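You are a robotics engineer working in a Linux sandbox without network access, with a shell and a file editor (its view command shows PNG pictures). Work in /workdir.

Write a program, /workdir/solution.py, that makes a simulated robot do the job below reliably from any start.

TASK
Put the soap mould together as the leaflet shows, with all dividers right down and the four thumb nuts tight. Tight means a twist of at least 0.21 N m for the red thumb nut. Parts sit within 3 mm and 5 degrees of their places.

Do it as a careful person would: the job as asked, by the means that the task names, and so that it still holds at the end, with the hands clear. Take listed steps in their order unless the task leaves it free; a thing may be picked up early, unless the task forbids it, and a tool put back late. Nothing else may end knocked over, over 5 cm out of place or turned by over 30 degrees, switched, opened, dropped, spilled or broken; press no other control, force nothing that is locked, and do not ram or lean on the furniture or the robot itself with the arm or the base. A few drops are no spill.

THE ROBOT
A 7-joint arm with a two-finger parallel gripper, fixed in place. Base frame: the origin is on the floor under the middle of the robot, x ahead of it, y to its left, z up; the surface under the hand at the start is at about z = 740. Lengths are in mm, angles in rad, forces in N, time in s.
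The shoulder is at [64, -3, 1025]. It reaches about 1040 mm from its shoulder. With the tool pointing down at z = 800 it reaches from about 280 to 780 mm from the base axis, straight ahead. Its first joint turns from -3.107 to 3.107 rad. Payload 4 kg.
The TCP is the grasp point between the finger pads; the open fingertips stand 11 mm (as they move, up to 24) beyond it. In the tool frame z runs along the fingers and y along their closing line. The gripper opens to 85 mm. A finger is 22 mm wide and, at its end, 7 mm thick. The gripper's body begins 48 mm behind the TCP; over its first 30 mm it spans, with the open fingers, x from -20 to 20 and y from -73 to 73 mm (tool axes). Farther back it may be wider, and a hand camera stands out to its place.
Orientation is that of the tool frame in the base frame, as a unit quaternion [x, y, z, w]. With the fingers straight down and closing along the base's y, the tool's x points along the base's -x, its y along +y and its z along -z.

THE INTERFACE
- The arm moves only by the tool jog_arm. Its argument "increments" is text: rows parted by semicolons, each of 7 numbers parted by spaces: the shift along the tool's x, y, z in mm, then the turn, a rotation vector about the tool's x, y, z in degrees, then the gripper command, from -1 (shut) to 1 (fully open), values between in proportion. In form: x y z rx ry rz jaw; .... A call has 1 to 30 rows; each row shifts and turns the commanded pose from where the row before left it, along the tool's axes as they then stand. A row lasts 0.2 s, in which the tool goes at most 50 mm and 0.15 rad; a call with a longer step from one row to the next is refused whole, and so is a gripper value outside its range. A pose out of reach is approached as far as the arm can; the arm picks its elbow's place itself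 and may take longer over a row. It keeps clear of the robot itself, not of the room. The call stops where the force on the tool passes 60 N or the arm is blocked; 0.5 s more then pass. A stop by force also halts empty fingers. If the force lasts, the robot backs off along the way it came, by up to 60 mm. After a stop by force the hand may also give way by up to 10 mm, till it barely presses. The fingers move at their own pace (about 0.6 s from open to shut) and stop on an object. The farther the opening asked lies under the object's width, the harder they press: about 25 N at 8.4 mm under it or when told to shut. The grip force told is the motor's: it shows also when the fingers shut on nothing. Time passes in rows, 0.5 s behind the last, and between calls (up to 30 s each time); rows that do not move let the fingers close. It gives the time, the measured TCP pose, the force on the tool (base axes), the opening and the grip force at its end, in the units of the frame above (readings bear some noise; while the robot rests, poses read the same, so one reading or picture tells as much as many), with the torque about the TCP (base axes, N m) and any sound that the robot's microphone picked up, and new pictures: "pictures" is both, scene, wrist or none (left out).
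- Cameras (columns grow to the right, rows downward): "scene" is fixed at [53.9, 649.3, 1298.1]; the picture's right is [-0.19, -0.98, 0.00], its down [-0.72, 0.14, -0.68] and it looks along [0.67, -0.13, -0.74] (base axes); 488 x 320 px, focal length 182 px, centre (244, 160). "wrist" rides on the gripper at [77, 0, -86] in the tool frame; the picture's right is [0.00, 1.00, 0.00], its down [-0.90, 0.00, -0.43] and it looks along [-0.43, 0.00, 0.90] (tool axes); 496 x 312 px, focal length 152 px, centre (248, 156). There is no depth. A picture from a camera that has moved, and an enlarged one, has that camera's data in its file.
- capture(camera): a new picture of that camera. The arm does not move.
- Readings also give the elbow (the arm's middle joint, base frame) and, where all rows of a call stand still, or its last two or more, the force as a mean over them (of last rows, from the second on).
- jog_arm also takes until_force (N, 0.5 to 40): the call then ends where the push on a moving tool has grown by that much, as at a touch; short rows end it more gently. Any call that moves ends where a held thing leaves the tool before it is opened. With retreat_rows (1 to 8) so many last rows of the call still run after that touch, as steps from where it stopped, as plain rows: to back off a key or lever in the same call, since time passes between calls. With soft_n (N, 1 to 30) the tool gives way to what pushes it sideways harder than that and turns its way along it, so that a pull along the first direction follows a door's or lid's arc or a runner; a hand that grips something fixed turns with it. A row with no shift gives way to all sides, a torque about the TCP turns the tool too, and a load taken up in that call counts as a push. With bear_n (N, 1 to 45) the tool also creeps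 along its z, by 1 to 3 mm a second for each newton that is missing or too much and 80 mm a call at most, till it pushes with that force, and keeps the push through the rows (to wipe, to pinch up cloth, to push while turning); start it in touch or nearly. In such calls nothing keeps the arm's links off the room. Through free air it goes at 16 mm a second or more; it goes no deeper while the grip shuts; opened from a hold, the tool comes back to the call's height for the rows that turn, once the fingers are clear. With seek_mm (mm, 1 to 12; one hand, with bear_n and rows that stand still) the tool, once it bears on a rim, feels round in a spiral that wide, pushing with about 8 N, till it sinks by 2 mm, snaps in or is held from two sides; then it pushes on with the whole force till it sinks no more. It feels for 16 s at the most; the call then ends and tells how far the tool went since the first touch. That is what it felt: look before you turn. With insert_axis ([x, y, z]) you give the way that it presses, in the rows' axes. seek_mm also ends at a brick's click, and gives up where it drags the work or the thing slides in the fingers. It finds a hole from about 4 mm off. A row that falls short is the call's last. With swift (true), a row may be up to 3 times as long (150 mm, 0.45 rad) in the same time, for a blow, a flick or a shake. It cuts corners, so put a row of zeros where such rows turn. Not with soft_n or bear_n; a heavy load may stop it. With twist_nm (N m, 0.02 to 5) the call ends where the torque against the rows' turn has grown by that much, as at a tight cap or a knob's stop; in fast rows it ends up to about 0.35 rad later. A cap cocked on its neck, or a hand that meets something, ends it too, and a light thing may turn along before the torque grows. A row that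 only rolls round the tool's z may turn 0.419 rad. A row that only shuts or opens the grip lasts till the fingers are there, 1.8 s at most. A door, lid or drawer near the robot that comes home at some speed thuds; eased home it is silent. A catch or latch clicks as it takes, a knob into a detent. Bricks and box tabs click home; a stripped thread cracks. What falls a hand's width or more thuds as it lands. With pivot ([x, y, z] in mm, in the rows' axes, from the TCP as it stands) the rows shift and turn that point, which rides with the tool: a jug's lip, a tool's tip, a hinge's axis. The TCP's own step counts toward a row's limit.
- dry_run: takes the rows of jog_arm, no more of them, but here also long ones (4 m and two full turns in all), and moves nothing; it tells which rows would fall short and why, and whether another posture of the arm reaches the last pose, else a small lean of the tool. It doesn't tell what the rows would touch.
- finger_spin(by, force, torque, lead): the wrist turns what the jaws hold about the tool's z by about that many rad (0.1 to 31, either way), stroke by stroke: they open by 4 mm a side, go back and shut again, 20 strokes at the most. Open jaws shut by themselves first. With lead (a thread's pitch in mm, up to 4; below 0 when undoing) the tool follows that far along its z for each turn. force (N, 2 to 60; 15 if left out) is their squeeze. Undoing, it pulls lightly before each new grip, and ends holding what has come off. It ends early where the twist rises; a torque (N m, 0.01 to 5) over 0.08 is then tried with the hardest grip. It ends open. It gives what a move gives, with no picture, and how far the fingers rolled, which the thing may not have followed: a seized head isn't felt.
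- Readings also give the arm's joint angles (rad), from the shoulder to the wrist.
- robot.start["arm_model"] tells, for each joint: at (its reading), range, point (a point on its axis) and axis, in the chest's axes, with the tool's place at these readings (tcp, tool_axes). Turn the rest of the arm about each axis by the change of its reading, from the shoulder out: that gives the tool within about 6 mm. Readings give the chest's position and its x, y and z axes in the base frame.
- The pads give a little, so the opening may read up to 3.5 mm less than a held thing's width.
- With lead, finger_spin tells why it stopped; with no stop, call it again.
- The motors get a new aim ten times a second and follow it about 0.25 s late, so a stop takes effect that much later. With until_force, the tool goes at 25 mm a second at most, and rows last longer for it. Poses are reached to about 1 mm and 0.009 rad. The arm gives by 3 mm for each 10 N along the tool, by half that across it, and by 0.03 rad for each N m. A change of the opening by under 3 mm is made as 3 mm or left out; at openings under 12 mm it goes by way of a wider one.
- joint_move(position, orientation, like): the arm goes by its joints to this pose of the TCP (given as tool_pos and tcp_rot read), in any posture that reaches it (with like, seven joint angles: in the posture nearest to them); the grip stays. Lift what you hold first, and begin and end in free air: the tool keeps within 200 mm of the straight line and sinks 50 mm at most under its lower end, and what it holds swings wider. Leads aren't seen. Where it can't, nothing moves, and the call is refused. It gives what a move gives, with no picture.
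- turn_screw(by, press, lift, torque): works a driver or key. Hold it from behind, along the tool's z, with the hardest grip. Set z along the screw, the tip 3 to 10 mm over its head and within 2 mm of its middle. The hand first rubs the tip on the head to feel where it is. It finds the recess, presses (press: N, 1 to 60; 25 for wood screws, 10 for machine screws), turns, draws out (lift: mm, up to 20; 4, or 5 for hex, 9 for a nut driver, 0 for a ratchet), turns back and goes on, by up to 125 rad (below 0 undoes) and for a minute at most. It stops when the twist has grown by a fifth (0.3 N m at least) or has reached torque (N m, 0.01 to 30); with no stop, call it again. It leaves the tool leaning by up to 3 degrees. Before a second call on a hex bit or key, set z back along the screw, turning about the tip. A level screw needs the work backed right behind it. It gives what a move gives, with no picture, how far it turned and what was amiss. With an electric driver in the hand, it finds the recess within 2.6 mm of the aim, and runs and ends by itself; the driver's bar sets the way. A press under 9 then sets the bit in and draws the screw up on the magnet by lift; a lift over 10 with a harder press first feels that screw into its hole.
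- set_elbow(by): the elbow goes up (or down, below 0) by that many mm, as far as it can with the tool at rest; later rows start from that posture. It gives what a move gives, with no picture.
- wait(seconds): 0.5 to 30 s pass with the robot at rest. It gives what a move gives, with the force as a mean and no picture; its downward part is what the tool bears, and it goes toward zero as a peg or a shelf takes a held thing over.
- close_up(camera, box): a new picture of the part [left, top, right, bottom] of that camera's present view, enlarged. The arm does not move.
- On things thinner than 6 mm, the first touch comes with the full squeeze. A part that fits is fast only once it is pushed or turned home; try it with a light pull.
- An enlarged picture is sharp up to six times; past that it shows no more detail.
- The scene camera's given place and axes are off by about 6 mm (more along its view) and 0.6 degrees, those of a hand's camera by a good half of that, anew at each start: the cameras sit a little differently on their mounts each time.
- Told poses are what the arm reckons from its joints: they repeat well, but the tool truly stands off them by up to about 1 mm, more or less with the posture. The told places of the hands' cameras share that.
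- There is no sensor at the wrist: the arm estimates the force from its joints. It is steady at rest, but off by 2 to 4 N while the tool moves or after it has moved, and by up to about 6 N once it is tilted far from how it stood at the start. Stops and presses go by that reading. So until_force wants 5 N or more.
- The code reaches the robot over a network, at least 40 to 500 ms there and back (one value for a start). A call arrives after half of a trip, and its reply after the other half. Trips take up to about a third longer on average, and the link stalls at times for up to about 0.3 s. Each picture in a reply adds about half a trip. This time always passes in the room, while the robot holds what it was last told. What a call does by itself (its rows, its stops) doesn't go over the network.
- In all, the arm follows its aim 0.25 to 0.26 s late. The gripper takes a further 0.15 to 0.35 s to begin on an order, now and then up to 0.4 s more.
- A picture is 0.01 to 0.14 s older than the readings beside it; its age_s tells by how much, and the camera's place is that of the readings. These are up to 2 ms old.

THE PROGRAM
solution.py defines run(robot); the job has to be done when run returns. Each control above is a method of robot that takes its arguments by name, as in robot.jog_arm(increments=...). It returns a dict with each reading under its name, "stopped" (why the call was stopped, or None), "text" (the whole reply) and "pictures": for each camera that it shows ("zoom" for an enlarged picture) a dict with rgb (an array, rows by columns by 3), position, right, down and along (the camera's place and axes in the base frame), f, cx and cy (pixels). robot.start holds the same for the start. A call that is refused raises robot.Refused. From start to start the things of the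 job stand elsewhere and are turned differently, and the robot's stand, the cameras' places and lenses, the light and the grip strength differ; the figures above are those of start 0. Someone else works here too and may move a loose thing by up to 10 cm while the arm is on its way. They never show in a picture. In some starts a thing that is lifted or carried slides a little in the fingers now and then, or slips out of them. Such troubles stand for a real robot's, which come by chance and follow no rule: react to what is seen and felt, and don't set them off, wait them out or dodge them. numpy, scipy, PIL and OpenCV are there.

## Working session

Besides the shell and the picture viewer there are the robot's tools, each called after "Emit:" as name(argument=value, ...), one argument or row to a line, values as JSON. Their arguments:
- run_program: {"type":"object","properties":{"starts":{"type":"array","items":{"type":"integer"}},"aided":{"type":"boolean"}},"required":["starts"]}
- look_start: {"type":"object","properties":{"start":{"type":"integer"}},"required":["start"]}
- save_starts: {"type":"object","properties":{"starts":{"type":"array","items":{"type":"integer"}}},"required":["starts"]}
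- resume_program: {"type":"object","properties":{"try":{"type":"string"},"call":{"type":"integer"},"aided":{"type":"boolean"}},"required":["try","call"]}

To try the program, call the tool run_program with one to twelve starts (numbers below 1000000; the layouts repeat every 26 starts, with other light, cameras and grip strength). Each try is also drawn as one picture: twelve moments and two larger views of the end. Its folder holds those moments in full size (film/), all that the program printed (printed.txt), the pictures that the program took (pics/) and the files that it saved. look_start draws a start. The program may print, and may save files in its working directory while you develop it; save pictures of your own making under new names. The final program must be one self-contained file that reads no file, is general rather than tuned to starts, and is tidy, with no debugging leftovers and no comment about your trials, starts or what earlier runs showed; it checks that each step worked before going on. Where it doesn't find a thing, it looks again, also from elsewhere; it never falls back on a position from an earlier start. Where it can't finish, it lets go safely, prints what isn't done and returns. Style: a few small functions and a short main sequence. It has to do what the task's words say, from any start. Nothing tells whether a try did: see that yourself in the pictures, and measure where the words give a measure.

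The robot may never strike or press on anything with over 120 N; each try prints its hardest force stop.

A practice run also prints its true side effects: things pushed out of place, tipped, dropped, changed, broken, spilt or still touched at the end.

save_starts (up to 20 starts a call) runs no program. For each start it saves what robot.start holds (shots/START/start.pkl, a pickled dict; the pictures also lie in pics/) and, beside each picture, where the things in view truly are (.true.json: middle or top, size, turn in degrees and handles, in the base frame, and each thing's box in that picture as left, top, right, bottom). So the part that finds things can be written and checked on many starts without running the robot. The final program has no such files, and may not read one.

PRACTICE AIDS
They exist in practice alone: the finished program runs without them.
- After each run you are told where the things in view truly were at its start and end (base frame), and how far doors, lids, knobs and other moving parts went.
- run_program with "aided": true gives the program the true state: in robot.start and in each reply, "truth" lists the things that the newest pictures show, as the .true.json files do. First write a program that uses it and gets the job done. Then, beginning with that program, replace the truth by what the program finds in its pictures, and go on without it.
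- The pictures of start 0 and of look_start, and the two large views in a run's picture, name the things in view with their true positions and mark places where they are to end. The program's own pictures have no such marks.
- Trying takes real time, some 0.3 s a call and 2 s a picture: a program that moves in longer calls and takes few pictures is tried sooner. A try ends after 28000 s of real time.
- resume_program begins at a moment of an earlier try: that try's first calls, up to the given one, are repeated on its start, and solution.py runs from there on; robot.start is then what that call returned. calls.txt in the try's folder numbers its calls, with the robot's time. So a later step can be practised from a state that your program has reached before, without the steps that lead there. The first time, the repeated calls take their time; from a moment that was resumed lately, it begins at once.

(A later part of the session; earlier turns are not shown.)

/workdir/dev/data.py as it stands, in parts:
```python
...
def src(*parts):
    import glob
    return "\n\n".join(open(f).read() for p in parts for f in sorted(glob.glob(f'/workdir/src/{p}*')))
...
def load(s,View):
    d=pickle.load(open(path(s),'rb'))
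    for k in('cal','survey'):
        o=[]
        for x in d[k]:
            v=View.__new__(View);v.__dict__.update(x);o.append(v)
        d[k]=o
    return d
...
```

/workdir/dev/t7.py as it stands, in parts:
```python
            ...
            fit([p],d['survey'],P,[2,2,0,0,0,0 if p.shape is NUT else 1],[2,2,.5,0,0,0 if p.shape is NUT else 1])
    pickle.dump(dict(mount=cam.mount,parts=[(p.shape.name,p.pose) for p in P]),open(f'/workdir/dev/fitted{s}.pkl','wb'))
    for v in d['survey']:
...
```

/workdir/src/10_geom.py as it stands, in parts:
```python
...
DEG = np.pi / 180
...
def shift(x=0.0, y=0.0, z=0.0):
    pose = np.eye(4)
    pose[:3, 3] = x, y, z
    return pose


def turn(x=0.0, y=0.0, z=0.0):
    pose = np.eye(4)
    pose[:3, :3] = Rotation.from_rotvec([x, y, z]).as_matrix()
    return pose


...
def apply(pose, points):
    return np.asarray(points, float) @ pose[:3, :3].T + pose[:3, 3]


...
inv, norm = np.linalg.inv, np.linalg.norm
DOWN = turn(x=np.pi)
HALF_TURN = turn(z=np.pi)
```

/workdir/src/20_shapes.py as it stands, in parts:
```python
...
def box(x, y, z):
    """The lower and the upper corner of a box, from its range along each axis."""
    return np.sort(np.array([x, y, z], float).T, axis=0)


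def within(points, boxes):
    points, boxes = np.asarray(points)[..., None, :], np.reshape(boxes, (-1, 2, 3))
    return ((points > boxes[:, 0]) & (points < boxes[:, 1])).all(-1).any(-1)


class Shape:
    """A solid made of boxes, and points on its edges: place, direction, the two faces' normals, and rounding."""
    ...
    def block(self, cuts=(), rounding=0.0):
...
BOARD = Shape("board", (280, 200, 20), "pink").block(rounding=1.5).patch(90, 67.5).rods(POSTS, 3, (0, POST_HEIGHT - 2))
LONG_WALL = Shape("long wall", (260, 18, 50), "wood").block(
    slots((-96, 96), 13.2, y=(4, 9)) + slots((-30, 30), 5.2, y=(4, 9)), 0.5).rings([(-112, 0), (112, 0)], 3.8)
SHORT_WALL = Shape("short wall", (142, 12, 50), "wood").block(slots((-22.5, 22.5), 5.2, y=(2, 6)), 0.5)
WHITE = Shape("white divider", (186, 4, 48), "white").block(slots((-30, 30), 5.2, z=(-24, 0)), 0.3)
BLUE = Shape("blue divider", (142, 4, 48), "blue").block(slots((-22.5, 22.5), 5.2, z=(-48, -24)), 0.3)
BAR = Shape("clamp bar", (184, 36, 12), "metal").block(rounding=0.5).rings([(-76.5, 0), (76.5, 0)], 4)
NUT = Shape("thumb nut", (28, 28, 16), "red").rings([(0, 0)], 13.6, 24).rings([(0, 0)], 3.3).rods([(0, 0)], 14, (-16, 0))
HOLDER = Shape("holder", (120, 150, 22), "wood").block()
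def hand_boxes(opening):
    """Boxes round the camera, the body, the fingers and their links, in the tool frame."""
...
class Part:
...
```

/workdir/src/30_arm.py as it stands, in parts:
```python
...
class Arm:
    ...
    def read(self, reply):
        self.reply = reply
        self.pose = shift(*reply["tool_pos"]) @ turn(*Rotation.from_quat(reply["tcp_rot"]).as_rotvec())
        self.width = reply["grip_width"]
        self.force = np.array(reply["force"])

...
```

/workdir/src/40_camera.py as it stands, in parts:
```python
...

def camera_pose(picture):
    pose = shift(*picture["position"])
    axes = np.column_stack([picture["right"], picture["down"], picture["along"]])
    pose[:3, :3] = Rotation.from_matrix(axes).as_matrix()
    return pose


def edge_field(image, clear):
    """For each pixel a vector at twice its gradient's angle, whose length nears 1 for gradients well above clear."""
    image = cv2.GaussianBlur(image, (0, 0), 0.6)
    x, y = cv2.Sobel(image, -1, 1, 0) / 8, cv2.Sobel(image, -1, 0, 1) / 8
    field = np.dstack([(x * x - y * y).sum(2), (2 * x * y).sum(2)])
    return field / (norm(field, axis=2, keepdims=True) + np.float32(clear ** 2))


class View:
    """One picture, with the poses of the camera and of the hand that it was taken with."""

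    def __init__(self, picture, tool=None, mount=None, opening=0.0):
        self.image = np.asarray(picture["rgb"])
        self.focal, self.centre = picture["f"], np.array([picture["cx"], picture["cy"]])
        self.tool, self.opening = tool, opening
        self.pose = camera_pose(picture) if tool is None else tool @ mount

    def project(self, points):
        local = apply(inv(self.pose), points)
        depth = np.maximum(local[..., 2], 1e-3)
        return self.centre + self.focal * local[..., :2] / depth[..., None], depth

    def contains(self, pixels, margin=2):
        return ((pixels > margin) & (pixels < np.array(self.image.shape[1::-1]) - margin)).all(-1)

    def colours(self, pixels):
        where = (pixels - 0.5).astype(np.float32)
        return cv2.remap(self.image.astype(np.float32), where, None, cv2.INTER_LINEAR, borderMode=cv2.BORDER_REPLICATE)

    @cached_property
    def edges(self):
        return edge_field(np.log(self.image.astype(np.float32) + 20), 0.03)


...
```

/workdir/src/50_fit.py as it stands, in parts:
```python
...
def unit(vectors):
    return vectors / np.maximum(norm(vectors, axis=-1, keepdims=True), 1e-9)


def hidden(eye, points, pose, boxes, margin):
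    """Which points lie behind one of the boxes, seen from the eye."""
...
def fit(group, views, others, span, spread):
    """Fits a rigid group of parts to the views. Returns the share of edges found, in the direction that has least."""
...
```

View /workdir/v1.png

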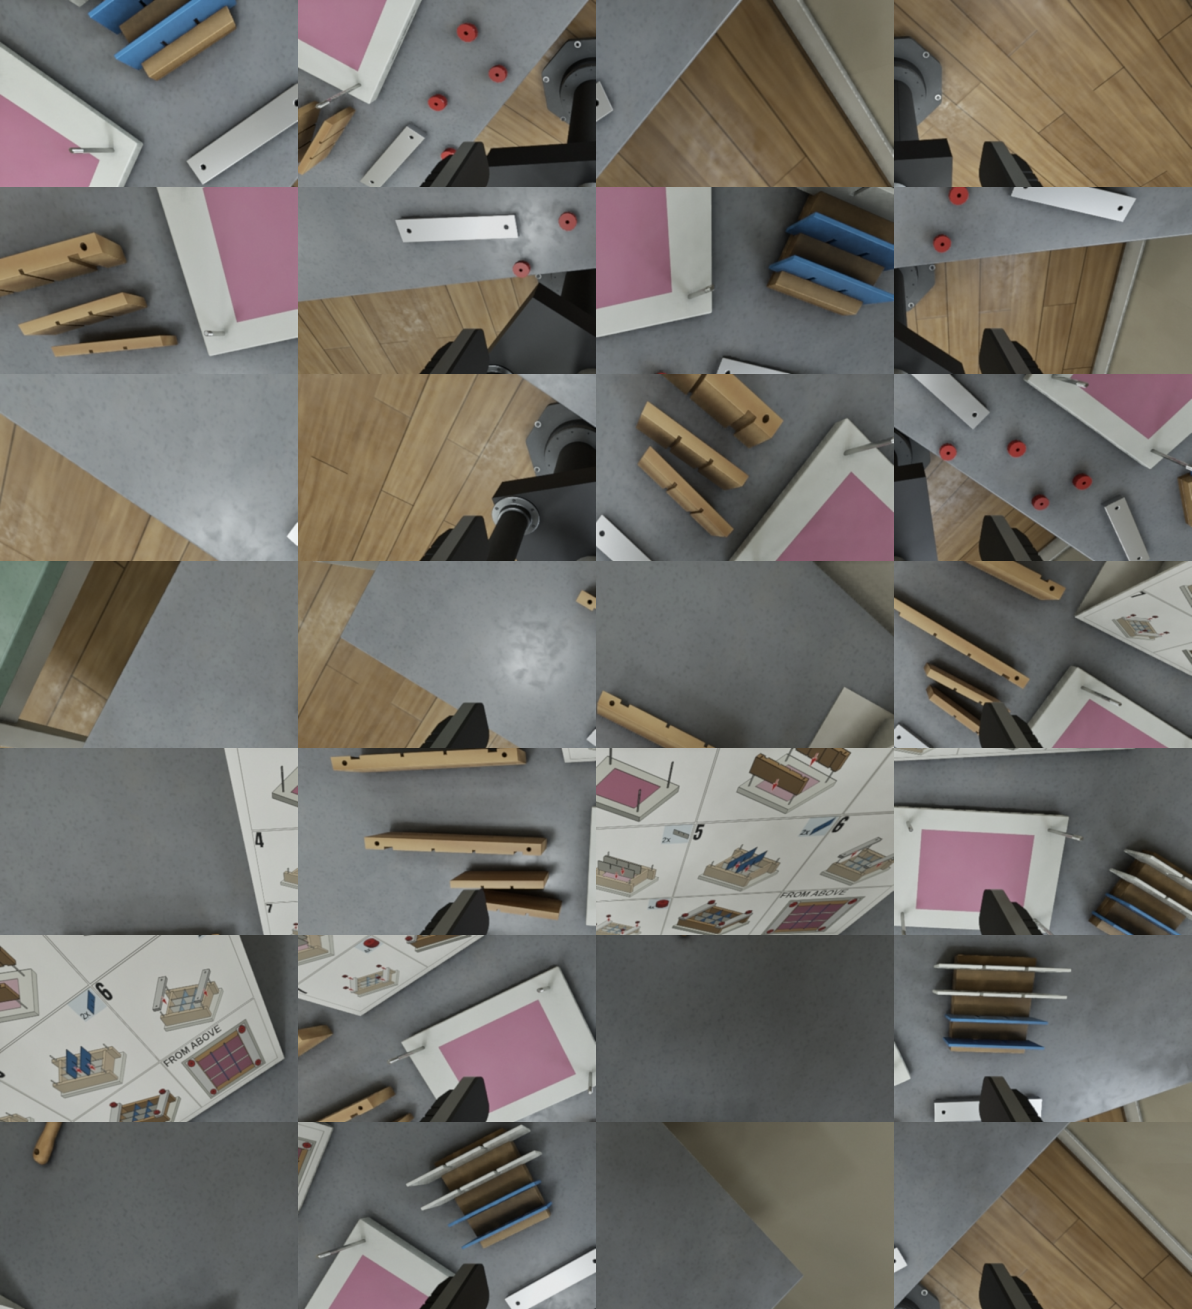

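View /workdir/lay.png

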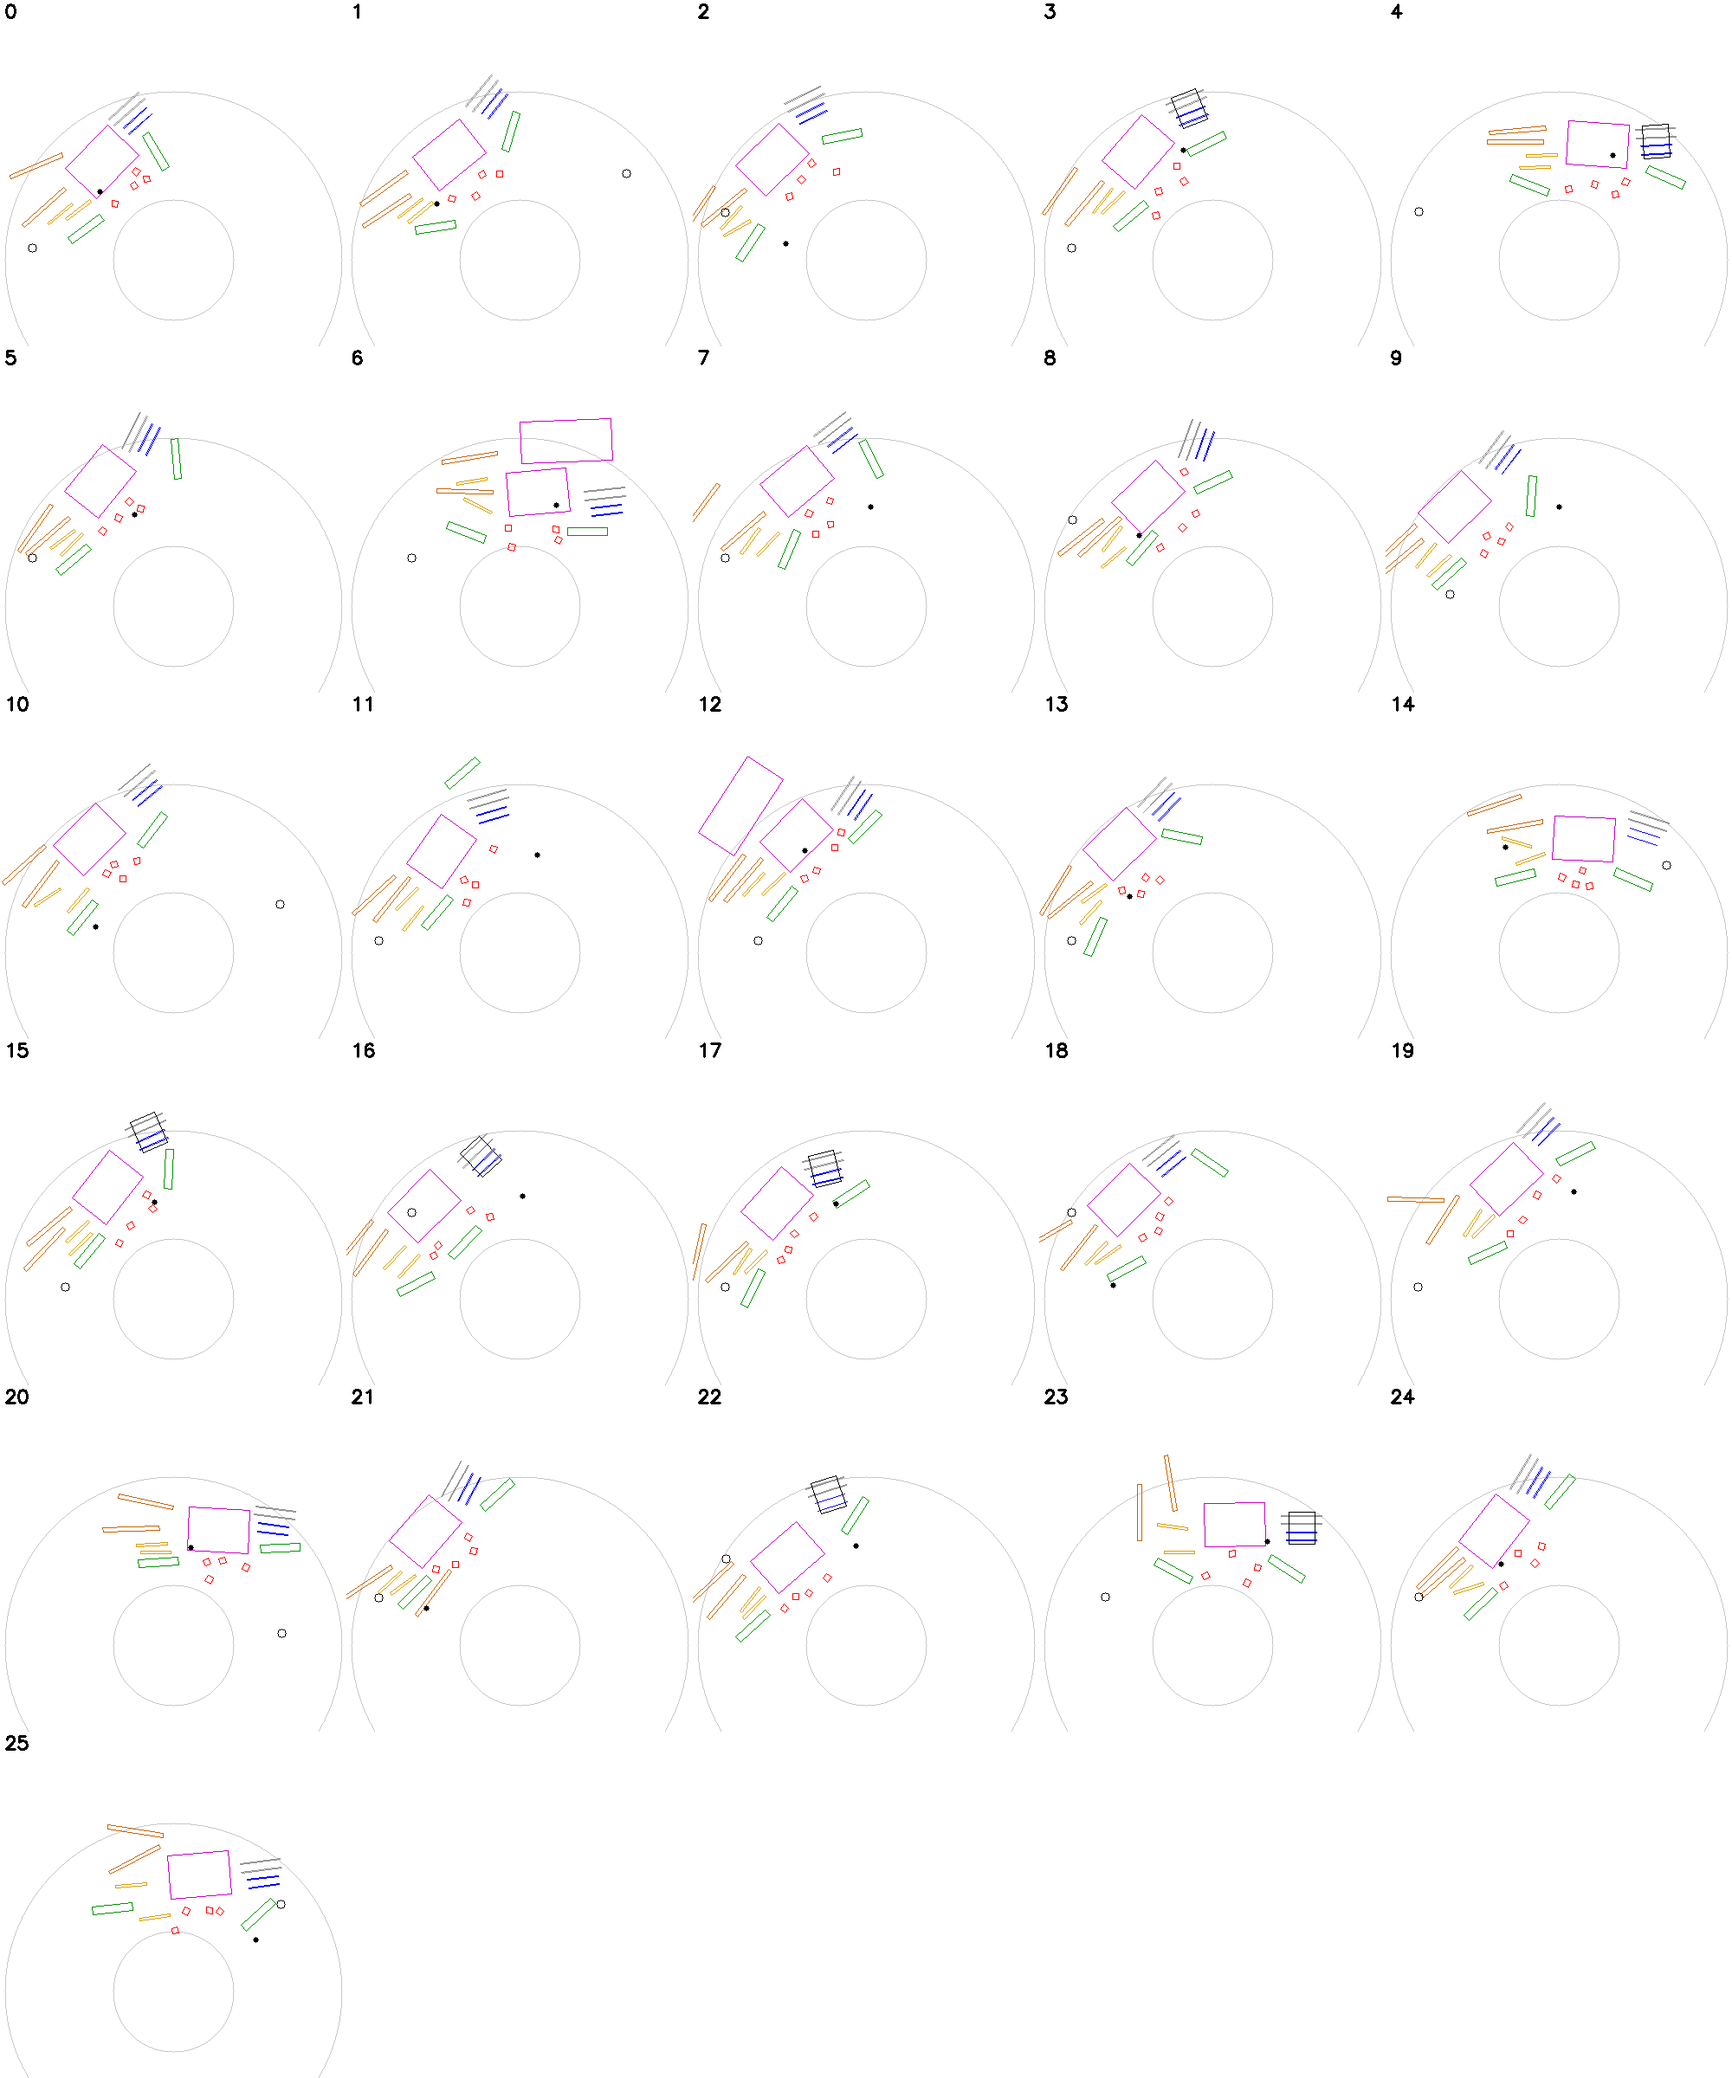

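```bash
cd /workdir; python - <<'E'
import re
s=open('src/40_camera.py').read()
s=s.replace('''    def colours(self, pixels):
        where = (pixels - 0.5).astype(np.float32)
        return cv2.remap(self.image.astype(np.float32), where, None, cv2.INTER_LINEAR, borderMode=cv2.BORDER_REPLICATE)

    @cached_property
    def edges(self):
        return edge_field(np.log(self.image.astype(np.float32) + 20), 0.03)
''','''    def on_level(self, pixels, height):
        """The points at this height that the pixels show."""
        flat = (pixels - self.centre) / self.focal
        rays = flat @ self.pose[:3, :2].T + self.pose[:3, 2]
        return self.pose[:3, 3] + rays * ((height - self.pose[2, 3]) / np.minimum(rays[..., 2], -0.05))[..., None]

    def colours(self, pixels):
        return sample(self.image.astype(np.float32), pixels)

    @cached_property
    def edges(self):
        return edge_field(np.log(self.image.astype(np.float32) + 20), 0.03)

    @cached_property
    def broad_edges(self):
        return cv2.GaussianBlur(self.edges, (0, 0), 1.0)

    @cached_property
    def segments(self):
        """The two ends of each straight edge in brightness or in hue."""
        logs = np.log(self.image + 20.0)
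        layers = logs.mean(2) * 95 - 280, (logs[..., 0] - logs[..., 2]) * 150 + 128
        found = [cv2.createLineSegmentDetector().detect(np.clip(layer, 0, 255).astype(np.uint8))[0] for layer in layers]
        ends = np.vstack([np.zeros((0, 1, 4))] + [each for each in found if each is not None]).reshape(-1, 2, 2) + 0.5
        return ends[norm(ends[:, 1] - ends[:, 0], axis=1) > 25]
''')
s=s.replace('''class View:''','''def sample(image, pixels):
    """The image's values at the pixels."""
    flat = (pixels.reshape(-1, 2) - 0.5).astype(np.float32)
    rows = np.resize(flat, (len(flat) // 256 + 1, 256, 2))
    values = cv2.remap(image, rows, None, cv2.INTER_LINEAR, borderMode=cv2.BORDER_REPLICATE)
    return values.reshape(-1, image.shape[2])[:len(flat)].reshape(*pixels.shape[:-1], image.shape[2])


def coloured(colours, name):
    red, green, blue = np.moveaxis(np.log(colours + 20.0), -1, 0)
    return within(np.stack([red - green, blue - green, colours[..., 1]], -1), COLOURS[name])


class View:''')
s=s.replace('''def camera_pose(picture):''','''COLOURS = {  # ranges of log(red / green), of log(blue / green) and of green
    "wood": box((0.03, 0.33), (-0.6, -0.11), (15, 256)), "blue": box((-0.8, -0.13), (0.07, 0.6), (15, 256)),
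    "red": box((0.3, 2), (-0.4, 0.1), (-1, 256)), "pink": box((0.18, 0.6), (0.02, 0.3), (30, 256)),
    "white": box((-0.1, 0.14), (-0.2, 0.12), (70, 256)), "metal": box((-0.1, 0.14), (-0.17, 0.12), (40, 256))}


def camera_pose(picture):''')
open('src/40_camera.py','w').write(s)
E
cat > src/60_find.py <<'E'
# ---------------------------------------------------------------- finding parts

def agreement(views, points, directions, faces=None):
    """For each point on an edge, the summed agreement of the views with it, and how many of them see it."""
    total, count = np.zeros((2, *points.shape[:-1]))
    for view in views:
        pixels, depth = view.project(points)
        seen = view.contains(pixels) & (depth > 30)
        if faces is not None and seen.any():
            seen[seen] = (np.einsum("nij,nj->ni", faces[seen], view.pose[:3, 3] - points[seen]) >= 0).any(1)
        if seen.any():
            x, y = unit(view.project(points[seen] + directions[seen])[0] - pixels[seen]).T
            found = sample(view.broad_edges, pixels[seen])
            total[seen] += np.maximum(found[:, 0] * (y * y - x * x) - found[:, 1] * 2 * x * y, 0)
            count[seen] += 1
    return total, count


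def rate(views, poses, edges):
    """For each pose how well the views show these edges; those along the part and the others count alike."""
    turned = np.einsum("mij,nkj->mnki", poses[:, :3, :3], edges[:, :4])
    total, count = agreement(views, turned[:, :, 0] + poses[:, None, :3, 3], turned[:, :, 1], turned[:, :, 2:])
    lengthwise = abs(edges[:, 1, 0]) > 0.7
    return np.mean([total[:, kind].sum(1) / (count[:, kind].sum(1) + kind.sum() / 2)
                    for kind in (lengthwise, ~lengthwise) if kind.any()], 0)


def lines(views, colour, heights):
    """The ends of straight edges in space that have the colour on one side, the clearest first."""
    shares, found = np.linspace(0.05, 0.95, 7), []
    first, last = np.indices((len(heights),) * 2).reshape(2, -1, 1)
    levels = np.round(first + (last - first) * shares).astype(int)
    for view in views:
        ends = view.segments
        pixels = ends[:, :1] + (ends[:, 1:] - ends[:, :1]) * shares[:, None]
        across = unit(ends[:, 1:] - ends[:, :1])[..., ::-1] * [2.5, -2.5]
        keep = coloured(view.colours(np.array([pixels - across, pixels + across])), colour).mean(2).max(0) > 0.55
        points = view.on_level(pixels[keep, :, None], heights)
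        directions = np.broadcast_to(unit(points[:, -1:] - points[:, :1]), points.shape)
        elsewhere = [other for other in views if norm(other.pose[:3, 3] - view.pose[:3, 3]) > 20]
        for line, total, count in zip(points, *agreement(elsewhere, points, directions)):
            scores = total[range(7), levels].sum(1) / (count[range(7), levels].sum(1) + 7)
            start, end = line[0, levels[:, 0]], line[-1, levels[:, -1]]
            length = norm(end - start, axis=1)
            best = np.argmax(scores * (abs(end - start)[:, 2] < 0.7 * length))
            found.append((scores[best] * min(length[best], 120) ** 0.5, start[best], end[best]))
    return [line[1:] for line in sorted(found, key=lambda line: -line[0])]


def box_guesses(shape, views, heights, rolls):
    """Rated poses of a box-like part that has one of its long edges on a line in the pictures."""
    outline, tried = Shape("", shape.size, "").block().edges[::2], []
    for start, end in lines(views, shape.colour, heights):
        length, along = norm(end - start), unit(end - start)
        if len(tried) == 60:
            break
        if length > shape.size[0] + 8 or any((norm(apply(old, [start, end]) * [0.03, 1, 1], axis=1) < 1.8).all() for old in tried):
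            continue
        frame = shift(*(start + end) / 2) @ turn(z=np.arctan2(along[1], along[0])) @ turn(y=-np.arcsin(along[2]))
        tried.append(inv(frame))
        poses = np.array([frame @ turn(x=roll) @ shift(y=side * shape.size[1] / 2) for roll in rolls for side in (-1, 1)])
        stretch = outline[abs(outline[:, 1, 0]) > 0.7].copy()
        stretch[:, 0, 0] *= length / shape.size[0]
        slack = (shape.size[0] - length) / 2 + 6
        for pose in poses[np.argsort(-rate(views, poses, stretch))[:1 + (len(rolls) > 1)]]:
            slid = np.array([pose @ shift(x) for x in np.arange(-slack, slack, 2.0)])
            scores = rate(views, slid, outline)
            yield scores.max(), slid[scores.argmax()]


def blobs(view, colour):
    """The outlines of the patches of a colour."""
    mask = coloured(cv2.GaussianBlur(view.image, (0, 0), 1), colour).astype(np.uint8)
    return [each[:, 0] + 0.5 for each in cv2.findContours(mask, cv2.RETR_EXTERNAL, cv2.CHAIN_APPROX_NONE)[0] if len(each) > 20]


def nut_guesses(shape, views, heights, rolls):
    """Rated poses of a nut at each red patch of about its size."""
    turns = [np.eye(4)] + [turn(z=angle) @ turn(x=np.pi / 2) for angle in np.arange(0, 180, 15) * DEG if len(rolls) > 1]
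    for view in views:
        for outline in blobs(view, shape.colour):
            if 15 < np.ptp(view.on_level(outline, heights[0]), axis=0).max() < 70:
                middles = view.on_level((outline.min(0) + outline.max(0)) / 2, heights - shape.size[2] / 2)
                poses = np.array([shift(*middle) @ each @ shift(z=shape.size[2] / 2) for middle in middles for each in turns])
                scores = rate(views, poses, shape.edges)
                yield scores.max(), poses[scores.argmax()]


def core(part):
    """Points spread through the inside of a part's bounds."""
    shares = np.array(list(itertools.product(np.linspace(0.1, 0.9, 9), (0.3, 0.7), (0.3, 0.7))))
    return apply(part.pose, part.shape.bounds[0] + shares * part.shape.size)


def clashes(part, others):
    return any(within(apply(inv(b.pose), core(a)), b.shape.boxes).mean() > 0.08
               for other in others for a, b in ((part, other), (other, part)))


def colour_share(part, views, others):
    """How much of the part shows in its own colour."""
    hits = [False]
    for view in views:
        points = core(part)
        for other in others:
            points = points[~hidden(view.pose[:3, 3], points, other.pose, other.shape.boxes, [0] * 3)]
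        points = points[~hidden(view.pose[:3, 3], points, view.tool, hand_boxes(view.opening)[2:], [0] * 3)]
        pixels = view.project(points)[0]
        hits += list(coloured(view.colours(pixels[view.contains(pixels)]), part.shape.colour))
    return np.mean(hits)


def find(shape, wanted, views, others, heights, rolls=(0,)):
    """Up to so many parts of the shape besides the others, with a top edge at these heights and at these rolls."""
    level, found, tried = len(rolls) == 1, [], []
    tilt, spin = 0 if level else 3, 0 if shape is NUT else 2
    flips = [np.eye(4)] + [HALF_TURN] * ("wall" in shape.name)
    flips += [shift(z=-shape.size[2]) @ DOWN] * ("divider" in shape.name and not level)
    guesses = (nut_guesses if shape is NUT else box_guesses)(shape, views, np.array(heights, float), rolls)
    for score, pose in sorted(guesses, key=lambda guess: -guess[0]):
        guess = Part(shape, pose)
        if len(found) == wanted or len(tried) == wanted + 8:
            break
        if clashes(guess, others + found) or any(norm(core(guess).mean(0) - old) < 4 for old in tried):
            continue
        tried.append(core(guess).mean(0))
        parts = [Part(shape, pose @ flip) for flip in flips]
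        qualities = [fit([part], views, others + found, [3, 2, 0, 0, 0, spin / 2], [3, 3, 0.5 + tilt, tilt, tilt, spin]) for part in parts]
        best = parts[np.argmax(qualities)]
        share = colour_share(best, views, others + found)
        LOGF.append((shape.name, score, qualities, share, best.pose))
        if max(qualities) > 0.4 and share > 0.6:
            found.append(best)
    return found
E
cat > dev/t8.py <<'E'
from data import *
import time
LOGF=[]
exec(src('1','2','3','4','5','6'))
SH={s.name:s for s in(BOARD,LONG_WALL,SHORT_WALL,WHITE,BLUE,BAR,NUT,HOLDER)}
mode=sys.argv[1];ALL=[]
for s in map(int,sys.argv[2:]):
    d=load(s,View);f=pickle.load(open(f'/workdir/dev/fitted{s}.pkl','rb'));T=[Part(SH[n],p) for n,p in f['parts']]
    V=d['survey']
    for v in V: v.pose=v.tool@f['mount']
    b=[p for p in T if p.shape is BOARD][0];P=[b];z=b.pose[2,3]-20;t0=time.time();msg=''
    for shape,n,h in((LONG_WALL,2,50),(SHORT_WALL,2,50),(BLUE,2,56),(WHITE,2,56),(BAR,2,12),(NUT,4,16)):
        LOGF.clear()
        got=find(shape,n,V,P,[z+h]) if mode=='0' else find(shape,n,V,P,z+np.arange(2,100,2.),np.arange(0,360,6)*DEG)
        P+=got;tr=[t for t in T if t.shape is shape]
        def err(pose):
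            t=min(tr,key=lambda t:norm(core(t).mean(0)-core(Part(shape,pose)).mean(0)));return norm(core(t).mean(0)-core(Part(shape,pose)).mean(0)),(t.pose[:3,1]@pose[:3,1] if 'wall' in shape.name else t.pose[:3,2]@pose[:3,2] if 'div' in shape.name else 1)
        for nme,sc,q,sh,pose in LOGF: ALL.append((s,nme,sc,max(q),sh,*err(pose)))
        e=[err(g.pose) for g in got]
        if len(got)<n or any(x>2 or y<.99 for x,y in e): msg+=f'\n    {shape.name} {len(got)}/{n} {np.round(e,2).tolist()} '+str([(round(sc,2),np.round(q,2).tolist(),round(sh,2),round(err(pose)[0])) for _,sc,q,sh,pose in LOGF]).replace('np.float64','')
    print(s,round(time.time()-t0,1),msg)
for nme in SH:
    A=np.array([a[2:] for a in ALL if a[1]==nme])
    if len(A):
        ok=A[:,3]<3
        print(nme,'true',ok.sum(),A[ok,:3].min(0),np.median(A[ok,:3],0),'false',(~ok).sum(),A[~ok,:3].max(0) if (~ok).any() else '')
E
cd dev; export OMP_NUM_THREADS=1 OPENBLAS_NUM_THREADS=1; (python t8.py 0 $(seq 0 12) > /tmp/o1 2>&1 & python t8.py 0 $(seq 13 25) > /tmp/o2 2>&1; wait); cat /tmp/o1 /tmp/o2
```

```text
0 7.8 
1 7.3 
2 6.8 
3 6.6 
4 6.4 
5 7.0 
    white divider 2/2 [[0.13, 1.0], [183.46, 1.0]] [((0.53), [0.77], (0.58), 0), ((0.53), [0.79], (0.64), 0), ((0.34), [0.44], (0.1), 277), ((0.28), [0.27], (0.25), 606), ((0.28), [0.37], (0.42), 226), ((0.27), [0.33], (0.15), 585), ((0.26), [0.24], (0.06), 665), ((0.26), [0.45], (0.82), 183)]
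6 6.6 
7 6.1 
8 6.9 
9 6.2 
10 6.1 
11 6.8 
12 6.6 
long wall true 26 [0.55 0.79 0.94] [0.62 0.92 0.99] false 0 
short wall true 26 [0.58 0.83 0.92] [0.62 0.9  0.99] false 0 
white divider true 26 [0.47 0.65 0.58] [0.55 0.79 0.88] false 6 [0.34 0.45 0.82]
blue divider true 26 [0.53 0.54 0.6 ] [0.61 0.69 0.79] false 0 
clamp bar true 26 [0.5  0.62 0.98] [0.58 0.82 0.99] false 0 
thumb nut true 52 [0.32 0.77 0.95] [0.5  0.91 0.99] false 0 
13 6.9 
14 7.2 
15 7.6 
16 6.6 
17 6.7 
18 6.5 
19 6.5 
20 6.4 
21 6.5 
22 6.5 
23 6.5 
24 6.7 
25 8.3 
    blue divider 0/2 [] [((0.61), [0.75], (0.55), 0), ((0.6), [0.66], (0.51), 0), ((0.37), [0.45], (0.45), 2), ((0.37), [0.33], (0.47), 8), ((0.33), [0.24], (0.54), 13), ((0.31), [0.33], (0.19), 11), ((0.27), [0.34], (0.08), 18), ((0.27), [0.29], (0.39), 66), ((0.27), [0.35], (0.25), 10), ((0.27), [0.3], (0.14), 10)]
    white divider 2/2 [[0.05, 1.0], [273.82, 1.0]] [((0.57), [0.81], (0.6), 0), ((0.56), [0.82], (0.59), 0), ((0.48), [0.53], (0.1), 79), ((0.31), [0.49], (0.09), 574), ((0.3), [0.41], (0.99), 274)]
long wall true 26 [0.54 0.85 0.92] [0.62 0.9  0.99] false 0 
short wall true 26 [0.56 0.8  0.72] [0.63 0.91 0.99] false 0 
white divider true 26 [0.49 0.67 0.59] [0.55 0.81 0.91] false 3 [0.48 0.53 0.99]
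blue divider true 27 [0.37 0.45 0.45] [0.6  0.68 0.83] false 7 [0.37 0.35 0.54]
clamp bar true 26 [0.47 0.65 0.97] [0.57 0.84 0.99] false 0 
thumb nut true 52 [0.33 0.77 0.83] [0.49 0.92 0.99] false 0 
```

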